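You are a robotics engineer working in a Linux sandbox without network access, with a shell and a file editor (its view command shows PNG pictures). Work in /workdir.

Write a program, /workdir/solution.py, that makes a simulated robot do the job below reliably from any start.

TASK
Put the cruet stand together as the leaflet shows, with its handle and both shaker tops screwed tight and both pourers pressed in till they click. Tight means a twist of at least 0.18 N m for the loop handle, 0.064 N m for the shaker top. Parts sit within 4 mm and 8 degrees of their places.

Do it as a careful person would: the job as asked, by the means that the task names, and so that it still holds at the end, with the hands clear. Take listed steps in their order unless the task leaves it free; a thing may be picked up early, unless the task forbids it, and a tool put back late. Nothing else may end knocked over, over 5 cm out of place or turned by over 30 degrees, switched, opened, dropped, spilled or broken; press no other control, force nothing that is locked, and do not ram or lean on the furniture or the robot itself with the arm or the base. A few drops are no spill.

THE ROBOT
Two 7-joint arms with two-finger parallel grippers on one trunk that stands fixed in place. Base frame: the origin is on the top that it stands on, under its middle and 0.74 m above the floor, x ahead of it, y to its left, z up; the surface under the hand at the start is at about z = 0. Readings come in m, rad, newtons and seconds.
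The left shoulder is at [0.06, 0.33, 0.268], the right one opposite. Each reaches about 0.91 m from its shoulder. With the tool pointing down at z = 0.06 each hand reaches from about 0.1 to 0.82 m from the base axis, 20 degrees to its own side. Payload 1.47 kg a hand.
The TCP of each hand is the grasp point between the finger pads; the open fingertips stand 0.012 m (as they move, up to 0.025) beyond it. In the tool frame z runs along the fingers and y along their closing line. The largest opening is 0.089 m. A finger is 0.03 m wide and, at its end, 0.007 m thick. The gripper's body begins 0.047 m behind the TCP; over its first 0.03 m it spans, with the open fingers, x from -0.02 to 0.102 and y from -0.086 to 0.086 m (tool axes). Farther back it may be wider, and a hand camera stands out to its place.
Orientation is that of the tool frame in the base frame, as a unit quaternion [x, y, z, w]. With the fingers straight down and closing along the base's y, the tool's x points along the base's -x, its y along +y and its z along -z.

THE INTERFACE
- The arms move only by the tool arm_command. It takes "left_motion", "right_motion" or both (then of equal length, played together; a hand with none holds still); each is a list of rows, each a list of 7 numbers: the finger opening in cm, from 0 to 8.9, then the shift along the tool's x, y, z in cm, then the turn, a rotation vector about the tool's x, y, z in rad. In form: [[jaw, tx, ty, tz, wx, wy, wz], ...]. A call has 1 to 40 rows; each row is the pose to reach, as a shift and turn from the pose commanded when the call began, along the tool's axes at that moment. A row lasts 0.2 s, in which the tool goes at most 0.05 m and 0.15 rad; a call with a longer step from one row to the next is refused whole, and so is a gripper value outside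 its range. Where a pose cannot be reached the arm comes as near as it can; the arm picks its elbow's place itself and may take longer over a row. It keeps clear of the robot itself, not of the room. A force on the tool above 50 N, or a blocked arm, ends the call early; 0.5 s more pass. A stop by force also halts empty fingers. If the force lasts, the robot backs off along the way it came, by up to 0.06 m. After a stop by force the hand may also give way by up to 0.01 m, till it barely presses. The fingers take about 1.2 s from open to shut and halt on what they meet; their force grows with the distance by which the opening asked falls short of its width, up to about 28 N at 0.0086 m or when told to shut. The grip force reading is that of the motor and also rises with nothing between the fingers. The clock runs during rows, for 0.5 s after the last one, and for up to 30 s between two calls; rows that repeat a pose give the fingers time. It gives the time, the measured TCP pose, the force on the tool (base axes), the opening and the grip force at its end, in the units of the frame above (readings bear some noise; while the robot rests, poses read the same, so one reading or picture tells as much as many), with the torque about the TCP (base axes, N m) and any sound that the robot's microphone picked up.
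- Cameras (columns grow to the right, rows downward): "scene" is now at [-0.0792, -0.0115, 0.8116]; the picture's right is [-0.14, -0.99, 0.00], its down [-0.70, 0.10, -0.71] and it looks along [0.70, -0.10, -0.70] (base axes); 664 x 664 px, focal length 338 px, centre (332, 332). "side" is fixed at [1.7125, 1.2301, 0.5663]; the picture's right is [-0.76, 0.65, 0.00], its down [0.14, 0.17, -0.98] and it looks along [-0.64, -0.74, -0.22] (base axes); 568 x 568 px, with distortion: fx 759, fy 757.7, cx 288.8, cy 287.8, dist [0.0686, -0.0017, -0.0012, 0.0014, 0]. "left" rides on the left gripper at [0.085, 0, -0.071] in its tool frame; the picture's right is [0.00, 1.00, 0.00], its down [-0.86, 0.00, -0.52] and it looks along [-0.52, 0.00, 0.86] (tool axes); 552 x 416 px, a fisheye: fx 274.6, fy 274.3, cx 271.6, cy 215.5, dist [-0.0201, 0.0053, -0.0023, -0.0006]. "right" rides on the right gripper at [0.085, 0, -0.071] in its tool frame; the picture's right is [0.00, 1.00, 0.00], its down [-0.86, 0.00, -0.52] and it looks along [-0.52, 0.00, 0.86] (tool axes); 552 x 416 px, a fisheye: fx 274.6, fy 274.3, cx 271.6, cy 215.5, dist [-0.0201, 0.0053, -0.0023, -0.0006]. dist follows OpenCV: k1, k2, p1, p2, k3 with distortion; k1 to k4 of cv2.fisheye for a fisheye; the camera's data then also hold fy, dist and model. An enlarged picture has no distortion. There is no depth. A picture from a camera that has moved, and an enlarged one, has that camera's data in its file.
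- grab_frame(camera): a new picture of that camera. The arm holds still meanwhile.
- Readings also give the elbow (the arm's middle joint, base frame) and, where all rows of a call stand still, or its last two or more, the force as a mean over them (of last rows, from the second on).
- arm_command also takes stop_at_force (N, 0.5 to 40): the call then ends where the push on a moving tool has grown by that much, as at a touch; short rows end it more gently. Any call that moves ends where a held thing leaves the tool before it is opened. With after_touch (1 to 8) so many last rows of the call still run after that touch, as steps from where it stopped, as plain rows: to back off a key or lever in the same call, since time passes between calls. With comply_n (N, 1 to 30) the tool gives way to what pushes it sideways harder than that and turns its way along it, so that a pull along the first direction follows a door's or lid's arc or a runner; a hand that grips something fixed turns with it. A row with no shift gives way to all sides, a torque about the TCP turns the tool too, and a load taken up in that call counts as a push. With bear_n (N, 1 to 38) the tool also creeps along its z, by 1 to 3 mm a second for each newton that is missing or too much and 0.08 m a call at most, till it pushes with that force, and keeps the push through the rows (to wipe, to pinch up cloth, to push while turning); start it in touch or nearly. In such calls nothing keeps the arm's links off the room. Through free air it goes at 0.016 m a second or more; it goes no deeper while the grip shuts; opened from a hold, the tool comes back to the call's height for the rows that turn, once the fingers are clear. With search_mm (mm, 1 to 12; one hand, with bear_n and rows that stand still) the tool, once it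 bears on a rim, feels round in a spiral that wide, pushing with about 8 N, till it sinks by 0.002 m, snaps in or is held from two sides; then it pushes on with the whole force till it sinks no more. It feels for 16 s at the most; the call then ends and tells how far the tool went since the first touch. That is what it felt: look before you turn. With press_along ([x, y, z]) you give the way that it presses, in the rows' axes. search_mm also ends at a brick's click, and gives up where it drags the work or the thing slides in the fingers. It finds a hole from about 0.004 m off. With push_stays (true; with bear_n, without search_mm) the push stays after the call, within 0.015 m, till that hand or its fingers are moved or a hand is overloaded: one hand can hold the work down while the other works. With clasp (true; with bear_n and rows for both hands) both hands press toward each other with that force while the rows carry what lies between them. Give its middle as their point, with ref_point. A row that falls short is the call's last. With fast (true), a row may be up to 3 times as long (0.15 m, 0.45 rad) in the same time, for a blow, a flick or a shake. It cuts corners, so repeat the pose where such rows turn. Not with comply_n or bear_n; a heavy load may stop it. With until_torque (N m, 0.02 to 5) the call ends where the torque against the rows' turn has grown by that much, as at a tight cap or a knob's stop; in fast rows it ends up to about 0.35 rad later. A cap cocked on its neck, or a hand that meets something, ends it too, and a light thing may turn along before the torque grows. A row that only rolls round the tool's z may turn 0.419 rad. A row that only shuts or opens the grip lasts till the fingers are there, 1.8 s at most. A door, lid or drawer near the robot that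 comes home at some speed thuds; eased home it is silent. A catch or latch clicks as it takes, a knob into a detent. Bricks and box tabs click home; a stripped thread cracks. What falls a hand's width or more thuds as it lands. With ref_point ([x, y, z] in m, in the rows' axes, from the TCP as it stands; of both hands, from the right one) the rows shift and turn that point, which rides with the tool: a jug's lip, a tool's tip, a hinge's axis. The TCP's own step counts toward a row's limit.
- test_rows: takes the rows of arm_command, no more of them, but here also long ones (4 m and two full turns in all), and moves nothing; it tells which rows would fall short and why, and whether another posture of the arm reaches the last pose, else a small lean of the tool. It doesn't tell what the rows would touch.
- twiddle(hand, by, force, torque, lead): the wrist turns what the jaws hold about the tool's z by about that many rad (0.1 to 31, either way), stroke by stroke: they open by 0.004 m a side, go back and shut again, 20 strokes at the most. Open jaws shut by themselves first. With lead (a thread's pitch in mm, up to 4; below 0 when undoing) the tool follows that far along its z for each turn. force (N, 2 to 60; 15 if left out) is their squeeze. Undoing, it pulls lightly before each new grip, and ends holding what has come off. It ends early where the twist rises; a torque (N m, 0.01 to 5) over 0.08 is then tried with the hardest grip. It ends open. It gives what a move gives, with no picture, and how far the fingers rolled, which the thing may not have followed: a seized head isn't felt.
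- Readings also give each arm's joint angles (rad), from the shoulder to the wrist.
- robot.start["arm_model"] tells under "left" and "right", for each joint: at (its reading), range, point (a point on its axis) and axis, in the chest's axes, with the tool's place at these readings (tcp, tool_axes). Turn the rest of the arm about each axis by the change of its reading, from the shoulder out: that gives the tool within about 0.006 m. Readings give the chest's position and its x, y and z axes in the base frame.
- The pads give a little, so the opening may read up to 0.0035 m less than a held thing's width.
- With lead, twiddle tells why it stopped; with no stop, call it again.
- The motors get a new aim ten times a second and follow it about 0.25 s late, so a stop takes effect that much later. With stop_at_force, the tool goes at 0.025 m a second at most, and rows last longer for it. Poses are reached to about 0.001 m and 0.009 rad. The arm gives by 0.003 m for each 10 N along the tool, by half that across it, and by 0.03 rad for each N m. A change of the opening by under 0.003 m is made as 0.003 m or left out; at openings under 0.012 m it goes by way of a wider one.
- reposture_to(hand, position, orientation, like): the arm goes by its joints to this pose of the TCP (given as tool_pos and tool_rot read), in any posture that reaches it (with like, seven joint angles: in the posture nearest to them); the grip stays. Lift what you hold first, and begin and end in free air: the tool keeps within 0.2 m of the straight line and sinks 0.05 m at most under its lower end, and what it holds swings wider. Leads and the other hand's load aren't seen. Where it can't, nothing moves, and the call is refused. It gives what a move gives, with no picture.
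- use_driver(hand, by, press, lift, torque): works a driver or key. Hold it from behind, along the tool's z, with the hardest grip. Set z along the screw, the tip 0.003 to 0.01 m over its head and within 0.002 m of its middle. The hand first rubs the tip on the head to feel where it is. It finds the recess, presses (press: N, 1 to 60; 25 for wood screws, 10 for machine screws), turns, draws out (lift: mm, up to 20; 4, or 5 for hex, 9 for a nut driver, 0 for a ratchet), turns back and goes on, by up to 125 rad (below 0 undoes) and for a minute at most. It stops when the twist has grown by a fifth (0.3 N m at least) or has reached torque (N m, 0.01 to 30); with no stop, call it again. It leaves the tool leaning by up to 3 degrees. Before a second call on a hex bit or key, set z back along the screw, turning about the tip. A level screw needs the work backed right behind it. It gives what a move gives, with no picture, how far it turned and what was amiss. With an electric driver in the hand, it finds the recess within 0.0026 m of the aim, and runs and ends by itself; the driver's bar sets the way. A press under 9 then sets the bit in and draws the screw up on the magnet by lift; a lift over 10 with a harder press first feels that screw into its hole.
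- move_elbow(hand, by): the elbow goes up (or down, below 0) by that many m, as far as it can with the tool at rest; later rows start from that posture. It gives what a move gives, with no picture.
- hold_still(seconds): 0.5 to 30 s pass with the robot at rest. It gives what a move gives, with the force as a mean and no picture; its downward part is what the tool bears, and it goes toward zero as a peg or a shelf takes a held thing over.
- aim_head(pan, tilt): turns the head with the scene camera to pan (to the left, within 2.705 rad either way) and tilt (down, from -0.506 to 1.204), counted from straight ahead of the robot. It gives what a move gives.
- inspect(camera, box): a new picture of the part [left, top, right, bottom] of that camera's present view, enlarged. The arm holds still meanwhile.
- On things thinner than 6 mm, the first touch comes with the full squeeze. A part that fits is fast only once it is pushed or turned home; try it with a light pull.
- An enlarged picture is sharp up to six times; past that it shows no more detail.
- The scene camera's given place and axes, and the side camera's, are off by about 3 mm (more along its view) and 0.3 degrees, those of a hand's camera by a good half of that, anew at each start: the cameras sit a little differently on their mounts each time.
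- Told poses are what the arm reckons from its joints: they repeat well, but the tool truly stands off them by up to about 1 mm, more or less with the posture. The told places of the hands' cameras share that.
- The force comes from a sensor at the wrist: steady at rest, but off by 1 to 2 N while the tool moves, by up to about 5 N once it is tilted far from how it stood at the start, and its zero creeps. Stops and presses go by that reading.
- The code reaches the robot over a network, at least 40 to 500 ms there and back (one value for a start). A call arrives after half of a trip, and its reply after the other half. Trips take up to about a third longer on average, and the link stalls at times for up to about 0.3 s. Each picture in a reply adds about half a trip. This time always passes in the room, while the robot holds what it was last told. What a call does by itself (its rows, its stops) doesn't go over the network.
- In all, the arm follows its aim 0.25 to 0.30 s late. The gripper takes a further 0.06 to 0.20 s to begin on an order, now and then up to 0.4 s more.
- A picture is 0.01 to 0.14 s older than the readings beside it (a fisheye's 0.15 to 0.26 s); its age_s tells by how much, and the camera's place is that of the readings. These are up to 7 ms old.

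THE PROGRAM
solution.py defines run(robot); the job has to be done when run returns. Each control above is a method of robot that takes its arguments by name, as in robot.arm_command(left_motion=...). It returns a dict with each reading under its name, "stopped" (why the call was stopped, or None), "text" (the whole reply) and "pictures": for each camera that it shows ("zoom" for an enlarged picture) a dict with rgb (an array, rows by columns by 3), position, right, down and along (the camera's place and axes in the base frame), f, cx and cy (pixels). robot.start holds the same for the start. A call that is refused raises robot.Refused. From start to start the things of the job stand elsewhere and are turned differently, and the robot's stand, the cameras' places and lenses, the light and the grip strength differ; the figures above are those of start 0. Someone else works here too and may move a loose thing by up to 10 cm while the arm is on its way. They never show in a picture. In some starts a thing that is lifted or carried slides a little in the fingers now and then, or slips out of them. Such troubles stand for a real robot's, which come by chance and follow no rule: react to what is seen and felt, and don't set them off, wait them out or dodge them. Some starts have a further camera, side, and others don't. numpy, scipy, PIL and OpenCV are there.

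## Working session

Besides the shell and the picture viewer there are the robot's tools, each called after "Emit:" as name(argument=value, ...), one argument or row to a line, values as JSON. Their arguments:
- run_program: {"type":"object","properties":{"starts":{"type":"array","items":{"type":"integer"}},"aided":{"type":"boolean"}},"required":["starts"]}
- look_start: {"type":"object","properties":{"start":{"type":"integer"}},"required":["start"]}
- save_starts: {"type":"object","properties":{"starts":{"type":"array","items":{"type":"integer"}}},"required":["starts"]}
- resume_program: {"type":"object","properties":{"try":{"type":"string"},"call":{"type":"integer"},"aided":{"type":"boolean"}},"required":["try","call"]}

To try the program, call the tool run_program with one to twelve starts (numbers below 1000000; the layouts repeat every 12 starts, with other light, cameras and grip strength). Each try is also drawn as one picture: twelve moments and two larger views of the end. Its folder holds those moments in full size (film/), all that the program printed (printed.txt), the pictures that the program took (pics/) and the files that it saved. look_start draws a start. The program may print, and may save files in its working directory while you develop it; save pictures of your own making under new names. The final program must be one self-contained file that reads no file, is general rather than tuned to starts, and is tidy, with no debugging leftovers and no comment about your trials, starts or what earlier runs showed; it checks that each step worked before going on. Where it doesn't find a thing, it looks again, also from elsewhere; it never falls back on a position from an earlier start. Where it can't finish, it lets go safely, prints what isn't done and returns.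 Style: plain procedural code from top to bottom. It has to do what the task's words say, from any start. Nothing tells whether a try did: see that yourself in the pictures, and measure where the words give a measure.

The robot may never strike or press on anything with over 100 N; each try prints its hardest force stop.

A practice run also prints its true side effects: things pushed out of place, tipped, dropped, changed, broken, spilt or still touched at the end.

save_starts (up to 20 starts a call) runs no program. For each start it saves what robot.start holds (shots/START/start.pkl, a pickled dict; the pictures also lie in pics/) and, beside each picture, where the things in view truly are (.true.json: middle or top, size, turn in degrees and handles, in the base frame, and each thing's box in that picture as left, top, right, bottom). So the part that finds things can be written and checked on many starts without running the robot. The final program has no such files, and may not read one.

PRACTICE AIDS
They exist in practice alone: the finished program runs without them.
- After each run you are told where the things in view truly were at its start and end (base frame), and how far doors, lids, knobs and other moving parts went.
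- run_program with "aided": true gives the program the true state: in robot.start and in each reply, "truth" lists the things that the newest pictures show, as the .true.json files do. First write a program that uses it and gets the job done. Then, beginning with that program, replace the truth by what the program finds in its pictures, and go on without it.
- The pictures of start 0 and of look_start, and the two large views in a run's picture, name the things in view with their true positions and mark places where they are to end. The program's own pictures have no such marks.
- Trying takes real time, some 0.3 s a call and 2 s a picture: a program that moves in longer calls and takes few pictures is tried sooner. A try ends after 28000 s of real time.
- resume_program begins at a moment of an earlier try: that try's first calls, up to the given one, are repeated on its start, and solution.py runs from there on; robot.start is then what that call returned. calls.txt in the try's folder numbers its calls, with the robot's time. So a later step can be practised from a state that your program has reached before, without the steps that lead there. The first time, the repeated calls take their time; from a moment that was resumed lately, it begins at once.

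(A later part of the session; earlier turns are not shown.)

```bash
cd /workdir; cat dev/p/1_head.py dev/p/2_arm.py dev/p/3_move.py
```

```text
"""Puts the cruet stand together in the leaflet's order.

Lengths are in mm and angles in degrees, in the robot's base frame. A hand's pose
is [x, y, z, yaw, pitch]: with pitch > 0 the wrist leans toward the azimuth yaw,
and the hand's camera is on the far side of the fingers. A thing's pose is
[x, y, z, yaw, tilt] of the middle of its foot; its axis leans by tilt toward yaw.
"""
import cv2
import numpy as np
from scipy.spatial import cKDTree
from scipy.spatial.transform import Rotation

HANDS = ('left', 'right')
PARTS = ('dish', 'carrier', 'oil', 'vinegar', 'holder', 'salt', 'pepper', 'handle',
         'top 1', 'top 2', 'pourer 1', 'pourer 2')
SHAPE = {'oil': 'cruet', 'vinegar': 'cruet', 'salt': 'shaker', 'pepper': 'shaker'}
TRAY_FLOOR, TRAY_RIM, DISH_FLOOR = 4.0, 18.0, 6.0
TRAY_HALF = np.array([162.5, 132.5])
BLACK = np.float32(14)  # a picture's values scale with the light as if black lay this far under zero

# Outlines of the round things, as (radius, height) from the foot up.
PROFILE = {
    'dish': [(82, 0), (82, 12)],
    'cruet': [(21, 0), (21, 68), (10.5, 96), (10.5, 110)],
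    'shaker': [(16, 0), (16, 50), (12, 50), (12, 61)],
    'holder': [(14, 0), (14, 52), (11, 52), (11, 68)],
    'top': [(16, 0), (16, 13.5), (10, 17), (3, 18)],
    'pourer': [(6.8, 0), (7, 12), (12, 12), (12, 24), (4, 27), (2.3, 54)],
    'handle': [(8, 0), (8, 48)],
    'socket': [(11.5, 0), (11.5, 12)],
}
# The carrier's rings, as (x, y, outer radius) from its sleeve.
RINGS = {'holder': (0, -51.2, 18), 'salt': (-47.2, -26.2, 20), 'pepper': (47.2, -26.2, 20),
         'oil': (-36.3, 29.9, 25), 'vinegar': (36.3, 29.9, 25)}
# What each part sits on, how far over that thing's foot it is set, and how far it sinks past the rim to get there.
SEATS = {'carrier': ('dish', 6, 82), 'handle': ('dish', 78, 10), **dict.fromkeys(RINGS, ('dish', 6, 33)),
         'top 1': ('salt', 56, 5), 'top 2': ('pepper', 56, 5), 'pourer 1': ('vinegar', 99, 11), 'pourer 2': ('oil', 99, 11)}

state = {}  # the robot, its last reply, and what each hand holds and was last told
things = {}  # name -> pose, as last seen
fitted = []  # the parts that sit on the dish


def shape(name):
    """The kind of body that a name such as 'salt' or 'top 2' stands for."""
    word = name.split()[0]
    return SHAPE.get(word, word)


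def turn(yaw, tilt):
    """Rotation matrices: tilt about y, then yaw about z."""
    yaw, tilt = np.broadcast_arrays(np.radians(yaw), np.radians(tilt))
    c, s, up, out = np.cos(yaw), np.sin(yaw), np.cos(tilt), np.sin(tilt)
    return np.stack([c * up, -s, c * out, s * up, c, s * out, -out, 0 * c, up], -1).reshape(c.shape + (3, 3))


def tool_axes(pose):
    pose = np.asarray(pose, float)
    return turn(pose[..., 3], pose[..., 4] + 180)


def heading(yaw):
    a = np.radians(yaw)
    return np.stack([np.cos(a), np.sin(a), 0 * a], -1)


def wrap(angle, period=360):
    return (angle + period / 2) % period - period / 2


def raised(pose, by):
    return np.asarray(pose, float) + [0, 0, by, 0, 0]


def line(a, b, step):
    """Points from a to b, both included, no farther apart than step."""
    a, b = np.asarray(a, float), np.asarray(b, float)
    return np.linspace(a, b, int(np.ceil(np.linalg.norm(b - a) / step)) + 1)


def grid(*ranges):
    """Every mix of these values, as rows."""
    return np.stack(np.meshgrid(*ranges, indexing='ij'), -1).reshape(-1, len(ranges)).astype(float)


def circle(radius, z, x=0.0, y=0.0, step=4.0):
    count = max(6, int(2 * np.pi * radius / step))
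    return heading(np.arange(count) * 360 / count) * radius + [x, y, z]


def frame(half, z):
    """The corners of a rectangle, with the first one once more at the end."""
    return np.array([[x * half[0], y * half[1], z] for x, y in ((-1, -1), (1, -1), (1, 1), (-1, 1), (-1, -1))], float)


def skin(name):
    """Points on a thing's surface, in its own frame."""
    kind = shape(name)
    outline = PROFILE.get(kind, [])
    parts = [circle(r, z) for a, b in zip(outline, outline[1:]) for r, z in line(a, b, 6)]
    if kind == 'dish':
        parts += [circle(5, z) for z in range(10, 89, 6)]
    if kind == 'carrier':
        parts += [circle(12, z) for z in range(2, 69, 6)]
        parts += [circle(r, z, x, y) for x, y, r in RINGS.values() for z in (0, 33)]
    if kind == 'handle':
        parts += [circle(r, x)[:, ::-1] + [0, 0, 71.5] for r, x in ((24.5, 0), (21, -4), (21, 4))]
    if kind == 'tray':
        rims = frame(TRAY_HALF, TRAY_RIM), frame(TRAY_HALF - 5, TRAY_RIM)
        parts += [line(a, b, 4) for corners in rims for a, b in zip(corners, corners[1:])]
    if kind == 'leaflet':
        parts += [line((97, y, 0), (-53, y, 265), 12) for y in range(-210, 211, 12)]
    return np.vstack(parts)


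def placed(points, pose):
    return points @ turn(pose[3], pose[4]).T + pose[:3]


def seat_pose(name):
    base, height, _ = SEATS[name]
    x, y, _ = RINGS.get(name, (0, 0, 0))
    return np.array([*placed(np.array([x, y, height]), things[base]), things[base][3] + 110 * (name == 'handle'), 0])


def seated(name):
    return name in SEATS and things[name][4] < 5 and np.linalg.norm(things[name][:3] - seat_pose(name)[:3]) < 9


def obstacles(*but):
    clouds = [placed(skin(n), p) for n, p in things.items() if n not in but]
    return np.vstack([np.zeros((1, 3)), state['cloth'], *clouds])


def floor(places):
    """The height of what lies flat at these places: the table, a tray or the dish."""
    places = np.asarray(places, float)[..., :2]
    height = np.zeros(places.shape[:-1])
    for name, pose in things.items():
        local = (places - pose[:2]) @ turn(pose[3], 0)[:2, :2]
        if shape(name) == 'tray':
            height = np.where((np.abs(local) < TRAY_HALF).all(-1), TRAY_FLOOR, height)
        if name == 'dish':
            height = np.where(np.linalg.norm(local, axis=-1) < 80, DISH_FLOOR, height)
    return height


# ---------------------------------------------------------------- arms

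def call(control, **args):
    reply = getattr(state['robot'], control)(**args)
    if 'left_tool_pos' in reply:
        state['reply'] = reply
    state['snapped'] |= 'heard: snap' in reply['text']
    return reply


def reading(hand, what):
    return np.array(state['reply'][f'{hand}_{what}'], float)


def measured(hand):
    """The TCP's place and the tool's axes as they read now."""
    return reading(hand, 'tool_pos') * 1000, Rotation.from_quat(reading(hand, 'tool_rot')).as_matrix()


def width(hand):
    return reading(hand, 'gripper_width') * 1000


def camera_axes(picture):
    return np.array([picture[axis] for axis in ('right', 'down', 'along')]).T


def white_balance(rgb):
    """The gains that make the gripper's body, which shows at the foot of a hand camera's picture, grey."""
    rows, columns = rgb.shape[:2]
    body = np.median(rgb[-rows // 12:, columns // 3:-columns // 3], axis=(0, 1)) + BLACK
    return (body.prod() ** (1 / 3) / body).astype(np.float32)


def shoulder(hand):
    return state['model'][hand]['points'][0]


def middle_yaw(hand, place):
    """The yaw at which the last joint is in the middle of its range."""
    d = np.asarray(place, float)[..., :2] - shoulder(hand)[:2]
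    return np.degrees(np.arctan2(d[..., 1], d[..., 0])) + (180 if hand == 'left' else -180)


def within_wrist(hand, poses):
    """The same poses, with their yaw counted as the wrist can take it."""
    poses = np.array(poses, float)
    middle = middle_yaw(hand, poses)
    poses[..., 3] = middle + wrap(poses[..., 3] - middle)
    return poses


def actual(hand):
    """The hand's pose as it reads now."""
    place, axes = measured(hand)
    yaw = np.degrees(np.arctan2(-axes[0, 1], axes[1, 1]))
    near = state['pose'][hand][3]
    pitch = np.degrees(np.arctan2(axes[2, 0], -axes[2, 2]))
    return np.array([*place, near + wrap(yaw - near), pitch])


def begin(robot):
    things.clear()
    fitted.clear()
    state.update(robot=robot, reply=robot.start, model={}, lens={}, pose={}, aim={}, jaw={}, held={},
                 failed=[], doubts=[], loose=None, fallen={}, turned=0.0, sunk=0.0, cloth=np.zeros((0, 3)), snapped=False)
    chest = np.array(robot.start['chest position']) * 1000
    chest_axes = np.array(robot.start['chest axes']).T
    for hand in HANDS:
        arm = robot.start['arm_model'][hand]
        axes = np.array(arm['axis']) @ chest_axes.T
        state['model'][hand] = dict(
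            at=np.array(arm['at']), limits=np.array(arm['range']).T,
            points=np.array(arm['point']) * 1000 @ chest_axes.T + chest,
            axes=axes / np.linalg.norm(axes, axis=1, keepdims=True),
            tcp=chest_axes @ arm['tcp'] * 1000 + chest,
            tool=Rotation.from_matrix(chest_axes @ np.array(arm['tool_axes']).T).as_matrix())
        roll = np.degrees(reading(hand, 'joint angles')[6]) * (1 if hand == 'left' else -1)
        state['pose'][hand] = np.array([0, 0, 0, middle_yaw(hand, measured(hand)[0]) + roll, 0])
        state['pose'][hand] = actual(hand)
        state['aim'][hand] = tcp, tool = measured(hand)
        state['jaw'][hand] = min(89.0, width(hand))
        state['held'][hand] = None
        picture = robot.start['pictures'][hand]
        state['lens'][hand] = dict(
            eye=(1000 * np.array(picture['position']) - tcp) @ tool, axes=tool.T @ camera_axes(picture), f=picture['f'],
            centre=np.array([picture['cx'], picture['cy']]), size=np.array(picture['rgb'].shape[1::-1]),
            gains=white_balance(picture['rgb']))


def forward(hand, joints):
    """For rows of joint angles: the TCP, the tool's axes, and each joint's point and axis."""
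    arm = state['model'][hand]
    spin, shift = np.tile(np.eye(3), (len(joints), 1, 1)), np.zeros((len(joints), 3))
    points, axes = [], []
    for j, angle in enumerate((joints - arm['at']).T[..., None, None]):
        points.append(spin @ arm['points'][j] + shift)
        axes.append(spin @ arm['axes'][j])
        skew = np.cross(np.eye(3), arm['axes'][j])
        spin = spin @ (np.eye(3) + np.sin(angle) * skew + (1 - np.cos(angle)) * skew @ skew)
        shift = points[j] - spin @ arm['points'][j]
    return spin @ arm['tcp'] + shift, spin @ arm['tool'], np.stack(points, 1), np.stack(axes, 1)


def follow(hand, joints, poses, rounds):
    """The joint angles that take the arm on to these poses by the least motion, and how far it falls short."""
    low, high = state['model'][hand]['limits']
    wanted = tool_axes(poses)
    for left in range(rounds, -1, -1):
        tcp, tool, points, axes = forward(hand, joints)
        miss = np.hstack([poses[:, :3] - tcp, 300 * Rotation.from_matrix(wanted @ tool.transpose(0, 2, 1)).as_rotvec()])
        if left:
            gain = np.concatenate([np.cross(axes, tcp[:, None] - points), 300 * axes], 2)
            step = (gain @ np.linalg.solve(gain.transpose(0, 2, 1) @ gain + 100 * np.eye(6), miss[..., None]))[..., 0]
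            step /= np.maximum(1, np.abs(step).max(1, keepdims=True) / 0.4)
            joints = np.clip(joints + step, low + 0.1, high - 0.1)
    return joints, np.linalg.norm(miss, axis=1)


def postures(hand, poses, swivel=0):
    """Elbow-up joint angles for these poses, and whether each pose is reached with room to spare.

    With a swivel, in rad, the shoulder faces farther inward and the upper arm rolls outward.
    """
    poses = np.atleast_2d(poses)
    side = 1 if hand == 'left' else -1
    middle = middle_yaw(hand, poses)
    joints = np.tile([0, 0.1, 0, 1.8, 0, 1.2, 0], (len(poses), 1))
    joints[:, 0] = swivel - side * np.radians(wrap(middle - 180))
    joints[:, 2] = -swivel
    joints[:, 6] = side * np.radians(np.clip(poses[:, 3] - middle, -150, 150))
    for share in (0, 0.35, 0.7):
        joints, _ = follow(hand, joints, poses * [1, 1, 1, 1, share], 3)
    joints, short = follow(hand, joints, poses, 6)
    return joints, (short < 0.5) & (np.abs(joints[:, 3] - 1.85) < 1) & (joints[:, 5] > 0.25) & (np.abs(joints[:, 6]) < 2.7)


def arm_room(hand, joints):
    """The gap between the arm and the leaflet. The upper arm bulges to the inner side, next to the shoulder."""
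    if 'leaflet' not in things:
        return np.full(len(joints), 100.0)
    _, _, points, axes = forward(hand, joints)
    upper = axes[:, 2] * np.sign(((points[:, 3] - points[:, 1]) * axes[:, 2]).sum(1, keepdims=True))
    facing = heading(np.degrees(joints[:, 0]) * (-1 if hand == 'left' else 1))
    inward = np.cross(facing, [0, 0, 1 if hand == 'left' else -1])
    balls = [points[:, 1] + a * upper + max(0, 69 - 0.38 * a) * inward for a in range(5, 240, 26)]
    balls += list(np.linspace(points[:, 3], points[:, 5], 8))
    return cKDTree(placed(skin('leaflet'), things['leaflet'])).query(np.array(balls))[0].min(0) - 70


def hand_boxes(opening):
    """Boxes round the gripper, as rows of x, |y| and height over the TCP, each from and to."""
    o = opening / 2
    t = 55 - np.sqrt(55 ** 2 - (o - 8.5) ** 2)
    return np.array([
        (-15, 15, o, o + 8, t - 24.5, t - 16), (-16, 16, o, o + 15, t - 16, t + 14),
        (-13, 13, 0, o + 27, t + 14, t + 25), (-13, 13, 0, 0.8 * o + 43, t + 25, 40),
        (-13, 13, 0, 0.67 * o + 57, 40, 78), (-28, 30, 0, 52, 47, 80), (-38, 38, 0, 52, 80, 150),
        (-56, -33, 0, 17, 81, 118), (72, 107, 0, 25, 64, 100), (37, 92, 0, 20, 88, 130),
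        (-45, 45, 0, 45, 150, 290)])


def hand_skin(boxes, step):
    """Points in and on these boxes of the gripper, in the tool's frame."""
    half = np.vstack([grid(*[line([a], [b], step)[:, 0] for a, b in box.reshape(3, 2)]) for box in boxes])
    return np.vstack([half * [1, 1, -1], half * [1, -1, -1]])


def load(hand):
    """Points on what the hand holds, in the tool's frame."""
    held = state['held'][hand]
    return skin(held['name']) @ held['axes'].T + held['foot'] if held else np.zeros((0, 3))


def room(poses, opening, points):
    """The gap between the gripper at each pose and the nearest of the points, or the floor under its body."""
    poses = np.atleast_2d(poses)
    boxes = hand_boxes(opening)
    gaps = []
    for pose in poses:
        axes = tool_axes(pose)
        local = (points - pose[:3]) @ axes * [1, 1, -1]
        local[:, 1] = np.abs(local[:, 1])
        local = local[(np.abs(local - [25, 0, 130]) < [125, 130, 200]).all(1)][:, None]
        outside = np.maximum(np.maximum(boxes[:, 0::2] - local, local - boxes[:, 1::2]), 0)
        low = pose[2] + np.minimum(boxes[5:, 0] * axes[2, 0], boxes[5:, 1] * axes[2, 0]) - boxes[5:, 4] * axes[2, 2]
        gaps.append(min(np.sqrt((outside ** 2).sum(-1).min(initial=40 ** 2)), low.min() - TRAY_FLOOR))
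    return np.array(gaps)


def merit(hand, poses, opening, points, lift=112):
    """The least gap on the way straight down to each pose; -100 where the arm does not reach, next to none where it has failed."""
    poses = np.atleast_2d(poses)
    gaps = np.full(len(poses), 40.0)
    swivels = np.clip(np.abs(poses[:, 1]) / 400 - 0.2, 0, 0.9)  # out at its side, the arm can turn away from the leaflet
    for height in (0, max(lift - 14, 30)):
        good = postures(hand, raised(poses, height))[1]
        gaps = np.minimum(gaps, np.where(good, arm_room(hand, postures(hand, raised(poses, height), swivels)[0]), -100))
    for failed in state['failed']:
        gaps = np.where((np.abs(poses - failed)[:, [0, 1, 3, 4]] < [12, 12, 25, 25]).all(1), np.minimum(gaps, 0.6), gaps)
    for height in np.arange(0, lift + 1, 14):
        good = gaps > 0
        gaps[good] = np.minimum(gaps[good], room(raised(poses[good], height), opening, points))
    return gaps


# ---------------------------------------------------------------- moves

def send(hand, poses, **options):
    """Plays the poses as one call, and keeps track of the pose that the arm has been told."""
    poses = np.atleast_2d(poses)
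    place, axes = state['aim'][hand]
    turns = Rotation.from_matrix(axes.T @ tool_axes(poses)).as_rotvec()
    rows = np.hstack([np.full((len(poses), 1), state['jaw'][hand] / 10), (poses[:, :3] - place) @ axes / 10, turns])
    stopped = call('arm_command', **{f'{hand}_motion': rows.tolist()}, **options)['stopped']
    state['pose'][hand] = poses[-1]
    state['aim'][hand] = poses[-1, :3], tool_axes(poses[-1])
    if stopped:
        state['pose'][hand] = poses[len(poses) // 2]
        state['pose'][hand] = actual(hand)
        state['aim'][hand] = measured(hand)
    if state['held'][hand] and state['jaw'][hand] == 0 and width(hand) < 1:
        name = state['held'][hand]['name']
        state['fallen'] = {name: state['pose'][hand][:2]}
        raise RuntimeError(f'the {name} has slipped out of the fingers')
    return stopped


def move(hand, goal, step=35, swing=8, **options):
    """Goes to the goal, or along a list of them, by at most step mm and swing degrees a row.

    Returns why it stopped, if it did.
    """
    corners = np.vstack([state['pose'][hand], goal])
    spans = np.diff(corners, axis=0)
    rows = np.maximum(np.linalg.norm(spans[:, :3], axis=1) / step, np.linalg.norm(spans[:, 3:], axis=1) / swing)
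    rows = np.cumsum(np.append(0, rows + 1e-9))
    ticks = np.linspace(0, rows[-1], int(np.ceil(rows[-1])) + 1)[1:]
    poses = np.column_stack([np.interp(ticks, rows, column) for column in corners.T])
    while len(poses):
        count = min(39, 1 + np.argmax(np.append(np.abs(poses[1:, 3] - state['pose'][hand][3]) > 185, True)))
        stopped = send(hand, np.vstack([poses[:count], poses[count - 1]]), **options)
        if stopped:
            return stopped
        poses = poses[count:]
    return None


def glide(hand, goal, step=35, swing=8):
    """A move through free air. Where the hand ends tells how far off the told pose has crept."""
    stopped = move(hand, goal, step, swing)
    place, axes = measured(hand)
    aim_place, aim_axes = state['aim'][hand]
    off = np.linalg.norm(place - aim_place)
    share = 1 if off > 1.5 else 0.3
    twist = Rotation.from_matrix(axes @ aim_axes.T).as_rotvec()
    state['aim'][hand] = aim_place + share * (place - aim_place), Rotation.from_rotvec(share * twist).as_matrix() @ aim_axes
    if stopped or off > 25:
        state['pose'][hand] = actual(hand)
        raise RuntimeError(f'the {hand} hand did not get where it should: {stopped or "it fell short"}')
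    if off > 1.5:
        move(hand, state['pose'][hand])


def set_jaws(hand, opening):
    """Opens or shuts the fingers; returns the opening that they reach."""
    state['jaw'][hand] = opening
    call('arm_command', **{f'{hand}_motion': [[opening / 10, 0, 0, 0, 0, 0, 0]] * 2})
    return width(hand)


def push(hand, force, rest):
    """Presses till the force on the tool reads about that much more than at rest."""
    for _ in range(5):
        lack = force - (reading(hand, 'ft_force') - rest)
        if abs(lack[2]) < 1.2 and np.abs(lack[:2]).max() < 2:
            break
        move(hand, state['pose'][hand] - [*np.clip(lack * [0.25, 0.25, 0.65], -9, 9), 0, 0], step=4)


def routes(hand, start, goal):
    """Level ways from start to goal: straight or bent, with the hand turning early, late or all along."""
    t = np.linspace(0, 1, 48)[:, None]
    early, late = np.minimum(2 * t, 1), np.maximum(2 * t - 1, 0)
    across = np.cross([0, 0, 1], goal[:3] - start[:3])[:2] / max(np.linalg.norm(goal[:2] - start[:2]), 1)
    half = (start[:2] + goal[:2]) / 2
    hub = (shoulder(hand) - 480 * heading(middle_yaw(hand, half)))[:2]
    ways = []
    for bend in [half + side * across for side in (0, 50, -50, 110, -110)] + [hub]:
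        for share in (t, early, late, np.clip(3 * t - 1, 0, 1)):
            way = start + share * (goal - start)
            way[:, :2] = start[:2] + early * (bend - start[:2]) + late * (goal[:2] - bend)
            ways.append(way)
            if not state['held'][hand] or start[4] * goal[4] < -100:
                ways.append(np.hstack([way[:, :4], start[4] * np.maximum(1 - 3 * t, 0) + goal[4] * np.maximum(3 * t - 2, 0)]))
    return np.array(ways)


def clear_heights(hand, ways):
    """How high the hand has to be along each way, for itself and its load to pass over everything."""
    held = state['held'][hand]
    other = HANDS[hand == 'left']
    points = np.vstack([obstacles(held and held['name']), placed(circle(60, 500), [*state['pose'][other][:3], 0, 0])])
    corner, cell = np.array([-200, -1100]), 4
    heights = np.full((350, 550), DISH_FLOOR, np.float32)
    np.maximum.at(heights, tuple(((points[:, :2] - corner) // cell).astype(int).T), points[:, 2])
    heights = cv2.dilate(heights, cv2.getStructuringElement(cv2.MORPH_ELLIPSE, (7, 7)))
    body = np.vstack([hand_skin(hand_boxes(max(state['jaw'][hand], width(hand))), 20), load(hand)[::3]])
    needs = []
    for way in ways:
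        swept = body @ tool_axes(way).transpose(0, 2, 1)
        cells = np.clip((swept[..., :2] + way[:, None, :2] - corner) // cell, 0, np.array(heights.shape) - 1).astype(int)
        needs.append((heights[cells[..., 0], cells[..., 1]] - swept[..., 2]).max(1) + 18)
    return np.array(needs)


def plan_way(hand, goal):
    """The lowest way to the goal that clears everything, and by how much the arm fails on it."""
    start = actual(hand)
    ways = routes(hand, start, goal)
    lengths = np.linalg.norm(np.diff(ways[..., :2], axis=1), axis=2).sum(1)
    # A load is carried low. Each way is also tried high up, where the wrist is bent more and does not flip.
    levels = np.append(np.minimum(0 if state['held'][hand] else 170, lengths), np.full(len(ways), 250))
    ways, needs, lengths = [np.concatenate([rows, rows]) for rows in (ways, clear_heights(hand, ways), lengths)]
    count = ways.shape[1]
    needs[:, count // 4:-count // 4] = np.maximum(needs[:, count // 4:-count // 4], levels[:, None])
    needs[:, 0], needs[:, -1] = np.maximum(needs[:, 0], start[2]), np.maximum(needs[:, -1], goal[2])
    ramps = np.maximum(np.abs(np.arange(count)[:, None] - np.arange(count)) - 1, 0) * 12
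    needs = (needs[:, None] - ramps).max(2)
    ways[..., 2] = np.minimum(np.maximum.accumulate(needs, 1), np.maximum.accumulate(needs[:, ::-1], 1)[:, ::-1])
    ways = np.concatenate([np.linspace(start, ways[:, 0], 4, axis=1), ways, np.linspace(ways[:, -1], goal, 4, axis=1)], 1)
    joints = [np.tile(reading(hand, 'joint angles'), (len(ways), 1))]
    faults = np.zeros(len(ways))
    for poses in ways.transpose(1, 0, 2):
        angles, short = follow(hand, joints[-1], poses, 2)
        faults = np.max([faults, short - 2, 50 * (np.abs(angles - joints[-1]).max(1) - 0.6)], 0)
        joints.append(angles)
    joints = np.array(joints)
    gaps = arm_room(hand, joints.reshape(-1, 7)).reshape(joints.shape[:2])
    faults = np.maximum(faults, np.minimum(gaps[0], 0) - gaps.min(0))
    strain = 60 * np.maximum(0.9 - joints[..., 3].min(0), 0) + 3 * np.maximum(12 - gaps.min(0), 0)
    strain += 60 * np.maximum(np.abs(joints[-1, :, 2]) - 0.4, 0) + 800 * np.maximum(0.3 - joints[..., 5].min(0), 0)
    best = np.argmin(ways[..., 2].mean(1) + lengths / 10 + strain + 50 * faults)
    return ways[best], faults[best]


def set_elbow(hand, goal):
    """Lifts the hand and sets the arm's posture anew, if that has wandered or would do badly on the way to the goal."""
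    pose = raised(state['pose'][hand], max(0, 260 - state['pose'][hand][2]))
    swivels = np.arange(0, 1.3, 0.3)
    starts, good = postures(hand, np.tile(pose, (len(swivels), 1)), swivels)
    joints = np.vstack([reading(hand, 'joint angles'), starts])
    wandered, flipped = np.abs(joints[0] - joints[1])[[2, 4]] > [0.3, 1.5]
    gaps = 12
    for passed in line(pose, goal, 15):
        joints, short = follow(hand, joints, np.tile(passed, (len(joints), 1)), 3)
        gaps = np.minimum(gaps, np.minimum(arm_room(hand, joints), 12) - np.minimum(short, 30))
    keep = 8 if state['held'][hand] else 2 - 5 * wandered - 50 * flipped
    choice = np.argmax(gaps + [keep, *np.where(good, -swivels, -np.inf)])
    if choice:
        glide(hand, pose)
        reply = call('reposture_to', hand=hand, position=(pose[:3] / 1000).tolist(), like=starts[choice - 1].tolist(),
                     orientation=Rotation.from_matrix(tool_axes(pose)).as_quat().tolist())
        state['aim'][hand] = measured(hand) if reply['stopped'] else (pose[:3], tool_axes(pose))


def travel(hand, goal):
    """Takes the hand over everything to the goal."""
    goal = np.asarray(goal, float)
    if np.abs(goal - state['pose'][hand]).max() < 12:
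        return glide(hand, goal)
    set_elbow(hand, goal)
    way, fault = plan_way(hand, goal)
    if fault > 6:
        state['failed'].append(goal)
        raise RuntimeError(f'the {hand} hand has no way to where it should go')
    glide(hand, way, 25 if state['held'][hand] else 45)


def station(hand, y):
    """A pose high over the table, from which the hand's camera looks down on it."""
    side = 1 if hand == 'left' else -1
    return np.array([470, y * side, 340, 180 * side, 15.0])


def park(hand):
    if np.abs(state['pose'][hand] - station(hand, 480)).max() > 5:
        travel(hand, station(hand, 480))


def use(hand):
    """Gets the other hand out of the way."""
    park(HANDS[hand == 'left'])
```

```bash
cd /workdir; cat dev/p/4_see.py
```

```text
# ---------------------------------------------------------------- outlines and how well a picture shows them

def rim(radius, z, front, back=None, x=0.0, y=0.0):
    """A round edge. It shows where the face `front` is turned to the eye, and the face `back` away from it.

    A face is given by its normal: 0 outward, 90 up, 180 inward. An edge is a set of rows, each with a point,
    the edge's direction, an offset across the line of sight, and two normals that must face the eye.
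    """
    out = circle(radius, 0, step=2 + radius / 10) / radius
    normals = [out * np.cos(a) + [0, 0, np.sin(a)] for a in np.radians([front, front if back is None else back + 180])]
    return np.hstack([out * radius + [x, y, z], np.cross([0, 0, 1], out), 0 * out[:, :1], *normals])


def ridge(a, b, normal=(0, 0, 1), offset=0.0, step=3):
    """A straight edge from a to b."""
    points, along = line(a, b, step), np.subtract(b, a) / np.linalg.norm(np.subtract(b, a))
    return np.array([[*p, *along, offset, *normal, *normal] for p in (points[1:] + points[:-1]) / 2])


def ridges(corners, step=3):
    return np.vstack([ridge(a, b, step=step) for a, b in zip(corners, corners[1:])])


def flanks(radius, a, b):
    """The two outlines of a round bar from a to b; a and b may be plain heights on the axis."""
    a, b = [p if np.ndim(p) else (0, 0, p) for p in (a, b)]
    return np.vstack([ridge(a, b, (0, 0, 0), side * radius) for side in (1, -1)])


LOOP = heading(np.arange(-150, 151, 10))[:, ::-1] * 20.5 + [0, 0, 71.5]
EDGES = {
    'dish': [rim(82.6, 12, 90), rim(79.6, 12, 90), rim(77.7, 6, 180)],
    'carrier': [ridges(frame((8.9, 8.9), 66.4), 2), ridges(frame((4.5, 4.5), 66.4), 2)] + [
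        rim(r - inward, z, face, None, x, y) for x, y, r in RINGS.values()
        for inward, z, face in ((0, 33, 90), (2.4, 33, 90), (0, 24.8, 0), (2.3, 24.8, 180))],
    'handle': [flanks(4, a, b) for a, b in zip(LOOP, LOOP[1:])] + [flanks(7.9, 16, 46)] * 2,
    'cruet': [flanks(21, 2, 66), rim(20.5, 0, 0), rim(21, 22.3, 0), rim(21.2, 60.5, 0), rim(20.8, 68.7, 180, 90),
              rim(14.9, 76.3, 90), rim(10.5, 96, 90), rim(10.5, 110, 90), flanks(10.4, 97, 109), flanks(7, 97, 109)],
    'shaker': [flanks(16.1, 2, 48), rim(15.2, 0, 0), rim(16.1, 12.6, 0), rim(16.1, 49.8, 0), rim(16.1, 49.6, 90, 0),
               rim(14.1, 47.4, 90), rim(12, 50.2, 90), rim(12.1, 60.2, 90), flanks(12, 51, 60)],
    'holder': [flanks(13.9, 0, 52), rim(13.8, 0, 0), rim(14, 52, 0), rim(14, 52, 90, 0), rim(13.8, 0, -90, 0)],
    'top': [flanks(16, 0, 13), rim(16, 0, 0), rim(16, 13.5, 0), rim(16, 13.5, 70, 0), rim(16, 0, -70, 0), rim(13, 0, -70, 70)],
    'pourer': [flanks(6.7, 0, 11), flanks(11.9, 12, 23), flanks(3.2, 28, 37), flanks(2.7, 37, 45), flanks(2.1, 45, 54),
               rim(6.3, 0, 0), rim(6.3, 0, -90, 0), rim(11.8, 12, 0), rim(11.8, 12, -90, 0), rim(11.8, 23.4, 0),
               rim(11.8, 23.4, 75, 0)],
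    'socket': [rim(11.5, 12, 90), rim(7.5, 12, 90), rim(11.5, 0, 0)],
    'tray': [ridges(frame(TRAY_HALF, TRAY_RIM), 12)],
    'leaflet': [ridges([(97, -210, 0), (97, 210, 0), (-53, 210, 265), (-53, -210, 265), (97, -210, 0)], 12),
                ridges([(60, -210, 0), (-96, -210, 0), (-96, 210, 0), (60, 210, 0)], 12)],
}
# Where the coloured things show their colour, and that colour as logarithms of red/green, green/blue and brightness.
PAINT = {
    'cruet': [rim(21, 30, 0), rim(21, 42, 0), rim(9, 74, 90)], 'shaker': [rim(16, 20, 0), rim(16, 27, 0)],
    'holder': [rim(6, 68, 90), rim(11, 58, 0), rim(11, 64, 0)], 'top': [rim(8, 17, 90), rim(8, 0, -90), rim(16, 7, 0)],
    'pourer': [rim(12, 18, 0), rim(7, 6, 0), rim(9, 25, 90)], 'socket': [rim(9.5, 12, 90)],
    'tray': [ridges(frame(TRAY_HALF - 20, TRAY_FLOOR), 40)], 'cloth': [ridge((-1, 0, 20), (1, 0, 20))],
}
COLOUR = {'oil': (0.12, 0.9, 4.55), 'vinegar': (0.66, -0.07, 4.3), 'salt': (0, 0.03, 4.95), 'pepper': (0.06, 0.15, 3.65),
          'holder': (0.13, 0.25, 4.25), 'top': (0, 0.01, 4.75), 'pourer': (-0.03, 0.01, 4),
          'tray': (-0.28, 0.16, 4.5), 'socket': (-0.33, 0.16, 4.45)}


def edges(name):
    """A thing's edges. Once the carrier sits on the dish, the dish is known by both."""
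    model = np.vstack(EDGES[shape(name)])
    if name == 'dish' and fitted:
        model = np.vstack([model, edges('carrier') + DISH_FLOOR * np.eye(13)[2]])
    return model


def project(view, points):
    """Columns and rows of the points in the picture."""
    seen = (points - view['eye']) @ view['axes']
    depth = np.maximum(seen[..., 2], 1)
    return view['f'] * seen[..., 0] / depth + view['cx'], view['f'] * seen[..., 1] / depth + view['cy']


def prepare(picture, gains=1):
    """A picture with its camera in mm, and its edges as thin lines that carry their doubled direction."""
    tone = cv2.GaussianBlur(np.sqrt(picture['rgb'].astype(np.float32) + 8), (0, 0), 1.0)
    gx, gy = cv2.Sobel(tone, -1, 1, 0), cv2.Sobel(tone, -1, 0, 1)
    strength = gx ** 2 + gy ** 2
    channel = strength.argmax(2)[..., None]
    dx, dy = [(1000 * np.take_along_axis(g, channel, 2)[..., 0]).astype(np.int16) for g in (gx, gy)]
    thin = cv2.Canny(dx, dy, 0, 0, L2gradient=True) > 0
    strength = strength.sum(2)
    weight = thin / (strength + 25 * np.percentile(strength, 30) + 0.5)
    lines = np.dstack([(gx ** 2 - gy ** 2).sum(2), 2 * (gx * gy).sum(2)]) * weight[..., None]
    rgb = (picture['rgb'] + BLACK) * gains - BLACK
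    rgb = np.clip(np.where(picture['rgb'] > 250, rgb.max(2, keepdims=True), rgb), 0, 255).astype(np.uint8)
    return dict(rgb=cv2.GaussianBlur(rgb, (0, 0), 1.0), lines=lines.astype(np.float32), blur=0,
                eye=1000 * np.array(picture['position']), axes=camera_axes(picture),
                f=picture['f'], cx=picture['cx'], cy=picture['cy'])


def photo(hand, place, size):
    """An enlarged picture from the hand's camera of what lies within size of the place.

    The camera is reckoned from the tool, so that its error is the same when a part is taken and when it is set.
    """
    lens = state['lens'][hand]
    tcp, tool = measured(hand)
    ray = ((place - tcp) @ tool - lens['eye']) @ lens['axes']
    aside = np.linalg.norm(ray[:2]) + 1e-6
    half = min(lens['size'].min() // 2, int(lens['f'] * np.arctan(size / np.linalg.norm(ray))))
    centre = np.clip(lens['centre'] + lens['f'] * np.arctan2(aside, ray[2]) * ray[:2] / aside, half, lens['size'] - half)
    box = [int(edge) for edge in (*(centre - half), *(centre + half))]
    view = prepare(call('inspect', camera=hand, box=box)['pictures']['zoom'], lens['gains'])
    view.update(eye=tcp + tool @ lens['eye'], axes=tool @ lens['axes'])
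    return view


def sample(image, columns, rows):
    return cv2.remap(image, columns.astype(np.float32), rows.astype(np.float32), cv2.INTER_LINEAR)


def outline(view, model, poses):
    """For each pose and edge point: its column and row, its doubled direction, and how much it shows."""
    spin = turn(poses[:, 3], poses[:, 4])
    to_camera = (view['axes'].T @ spin).astype(np.float32)
    point, along, front, back = [
        np.moveaxis((to_camera.reshape(-1, 3) @ model[:, i:i + 3].T.astype(np.float32)).reshape(len(poses), 3, -1), 1, 0)
        for i in (0, 3, 7, 10)]
    ray = point + ((poses[:, :3] - view['eye']) @ view['axes']).T[..., None].astype(np.float32)
    shows = ((ray * front).sum(0) <= 0) & ((ray * back).sum(0) <= 0)
    radius = model[:, 6].astype(np.float32)
    if radius.any():
        near = ray - along * (ray * along).sum(0)
        apart = np.maximum((near ** 2).sum(0), 1)
        shows &= apart > radius ** 2
        ray += (np.cross(along, near, axis=0) * np.sqrt(np.abs(apart - radius ** 2)) - near * radius) * (radius / apart)
    x, y = ray[:2] / np.maximum(ray[2], 1)
    dx, dy = along[0] - x * along[2], along[1] - y * along[2]
    length = np.sqrt(dx ** 2 + dy ** 2) + 1e-6
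    columns, rows = view['f'] * x + view['cx'], view['f'] * y + view['cy']
    shows &= (np.minimum(columns, rows) > 0) & (columns < view['rgb'].shape[1] - 1) & (rows < view['rgb'].shape[0] - 1)
    return columns, rows, np.stack([dy ** 2 - dx ** 2, -2 * dx * dy], -1) / length[..., None] ** 2, shows * length


def match(views, model, poses, slack):
    """For each pose, the share of the outline that the pictures show to within about slack mm."""
    found, total, shown = np.zeros((3, len(poses)))
    middles = poses[:, :3] + turn(poses[:, 3], poses[:, 4]) @ model[:, :3].mean(0)
    reach = np.ptp(model[:, :3], axis=0).max() / 2
    for view in views:
        distance = np.linalg.norm(middles - view['eye'], axis=1)
        half = np.array(view['rgb'].shape[1::-1])[:, None] / 2
        inside = np.flatnonzero((np.abs(project(view, middles) - half) < half + reach * view['f'] / distance).all(0))
        if not len(inside):
            continue
        blur = 1.4 ** max(0, round(np.log(slack * view['f'] / distance[inside].mean()) / np.log(1.4)))
        if blur != view['blur']:
            view.update(blur=blur, blurred=cv2.GaussianBlur(view['lines'], (0, 0), blur) * 2.5 * blur)
        for part in np.array_split(inside, 1 + len(inside) * len(model) // 50000):
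            columns, rows, direction, weight = outline(view, model, poses[part])
            fit = np.minimum(np.einsum('nmi,nmi->nm', sample(view['blurred'], columns, rows), direction), 1)
            found[part] += (fit * weight).sum(1) / distance[part] ** 4
            total[part] += weight.sum(1) / distance[part] ** 4
            shown[part] += weight.sum(1)
    return found / (total + 1e-20) * np.minimum(1, shown / (0.22 * len(model)))


def colours(views, name, poses):
    """The mean colour that the pictures show where the thing would show its own."""
    found, total = np.zeros((len(poses), 3)), np.full((len(poses), 1), 1e-3)
    paint = np.vstack(PAINT[shape(name)])
    spin = turn(poses[:, 3], poses[:, 4]).transpose(0, 2, 1)
    for view in views:
        ray = view['eye'] - poses[:, None, :3] - paint[:, :3] @ spin
        columns, rows, _, shows = outline(view, paint, poses)
        weight = (shows > 0) * ((ray * (paint[:, 7:10] @ spin)).sum(-1) / (ray ** 2).sum(-1) * 400) ** 2
        found += (np.log(sample(view['rgb'], columns, rows) + 8.0) * weight[..., None]).sum(1)
        total += weight.sum(1, keepdims=True)
    return found / total @ np.array([[1, 0, 1 / 3], [-1, 1, 1 / 3], [0, -1, 1 / 3]])


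def nearest(view, points):
    """A picture of how far from the eye the body with these points is; infinite where it is not."""
    depths = (points - view['eye']) @ view['axes'][:, 2]
    spots = np.column_stack([*np.clip(project(view, points), -999, 9999), depths])[depths > 20]
    picture = np.full(view['rgb'].shape[:2], 1e6, np.float32)
    for column, row, depth in spots[np.argsort(-spots[:, 2])]:
        cv2.circle(picture, (int(column), int(row)), int(4 * view['f'] / depth + 0.5), depth, -1)
    return picture


def in_sight(view, model, pose, cover):
    """The edges at this pose that the body with the points `cover` does not hide."""
    columns, rows, _, _ = outline(view, model, pose[None])
    depths = (placed(model[:, :3], pose) - view['eye']) @ view['axes'][:, 2]
    shown = sample(nearest(view, cover), columns, rows)[0] > depths - 5
    return model[shown] if shown.mean() > 0.15 else model


def climb(rate, pose, moves, size, least=0.05):
    """The pose near this one that rates best. It tries mixes of the moves, in ever smaller sizes."""
    mixes = grid(*[[0, -1, 1]] * len(moves)) @ np.array(moves, float)
    for _ in range(60):
        rates = rate(pose + size * mixes, max(size, 0.35))
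        pose = pose + size * mixes[np.argmax(rates)]
        if np.argmax(rates) == 0:
            size /= 2
            if size < least:
                break
    return pose, rates.max()
```

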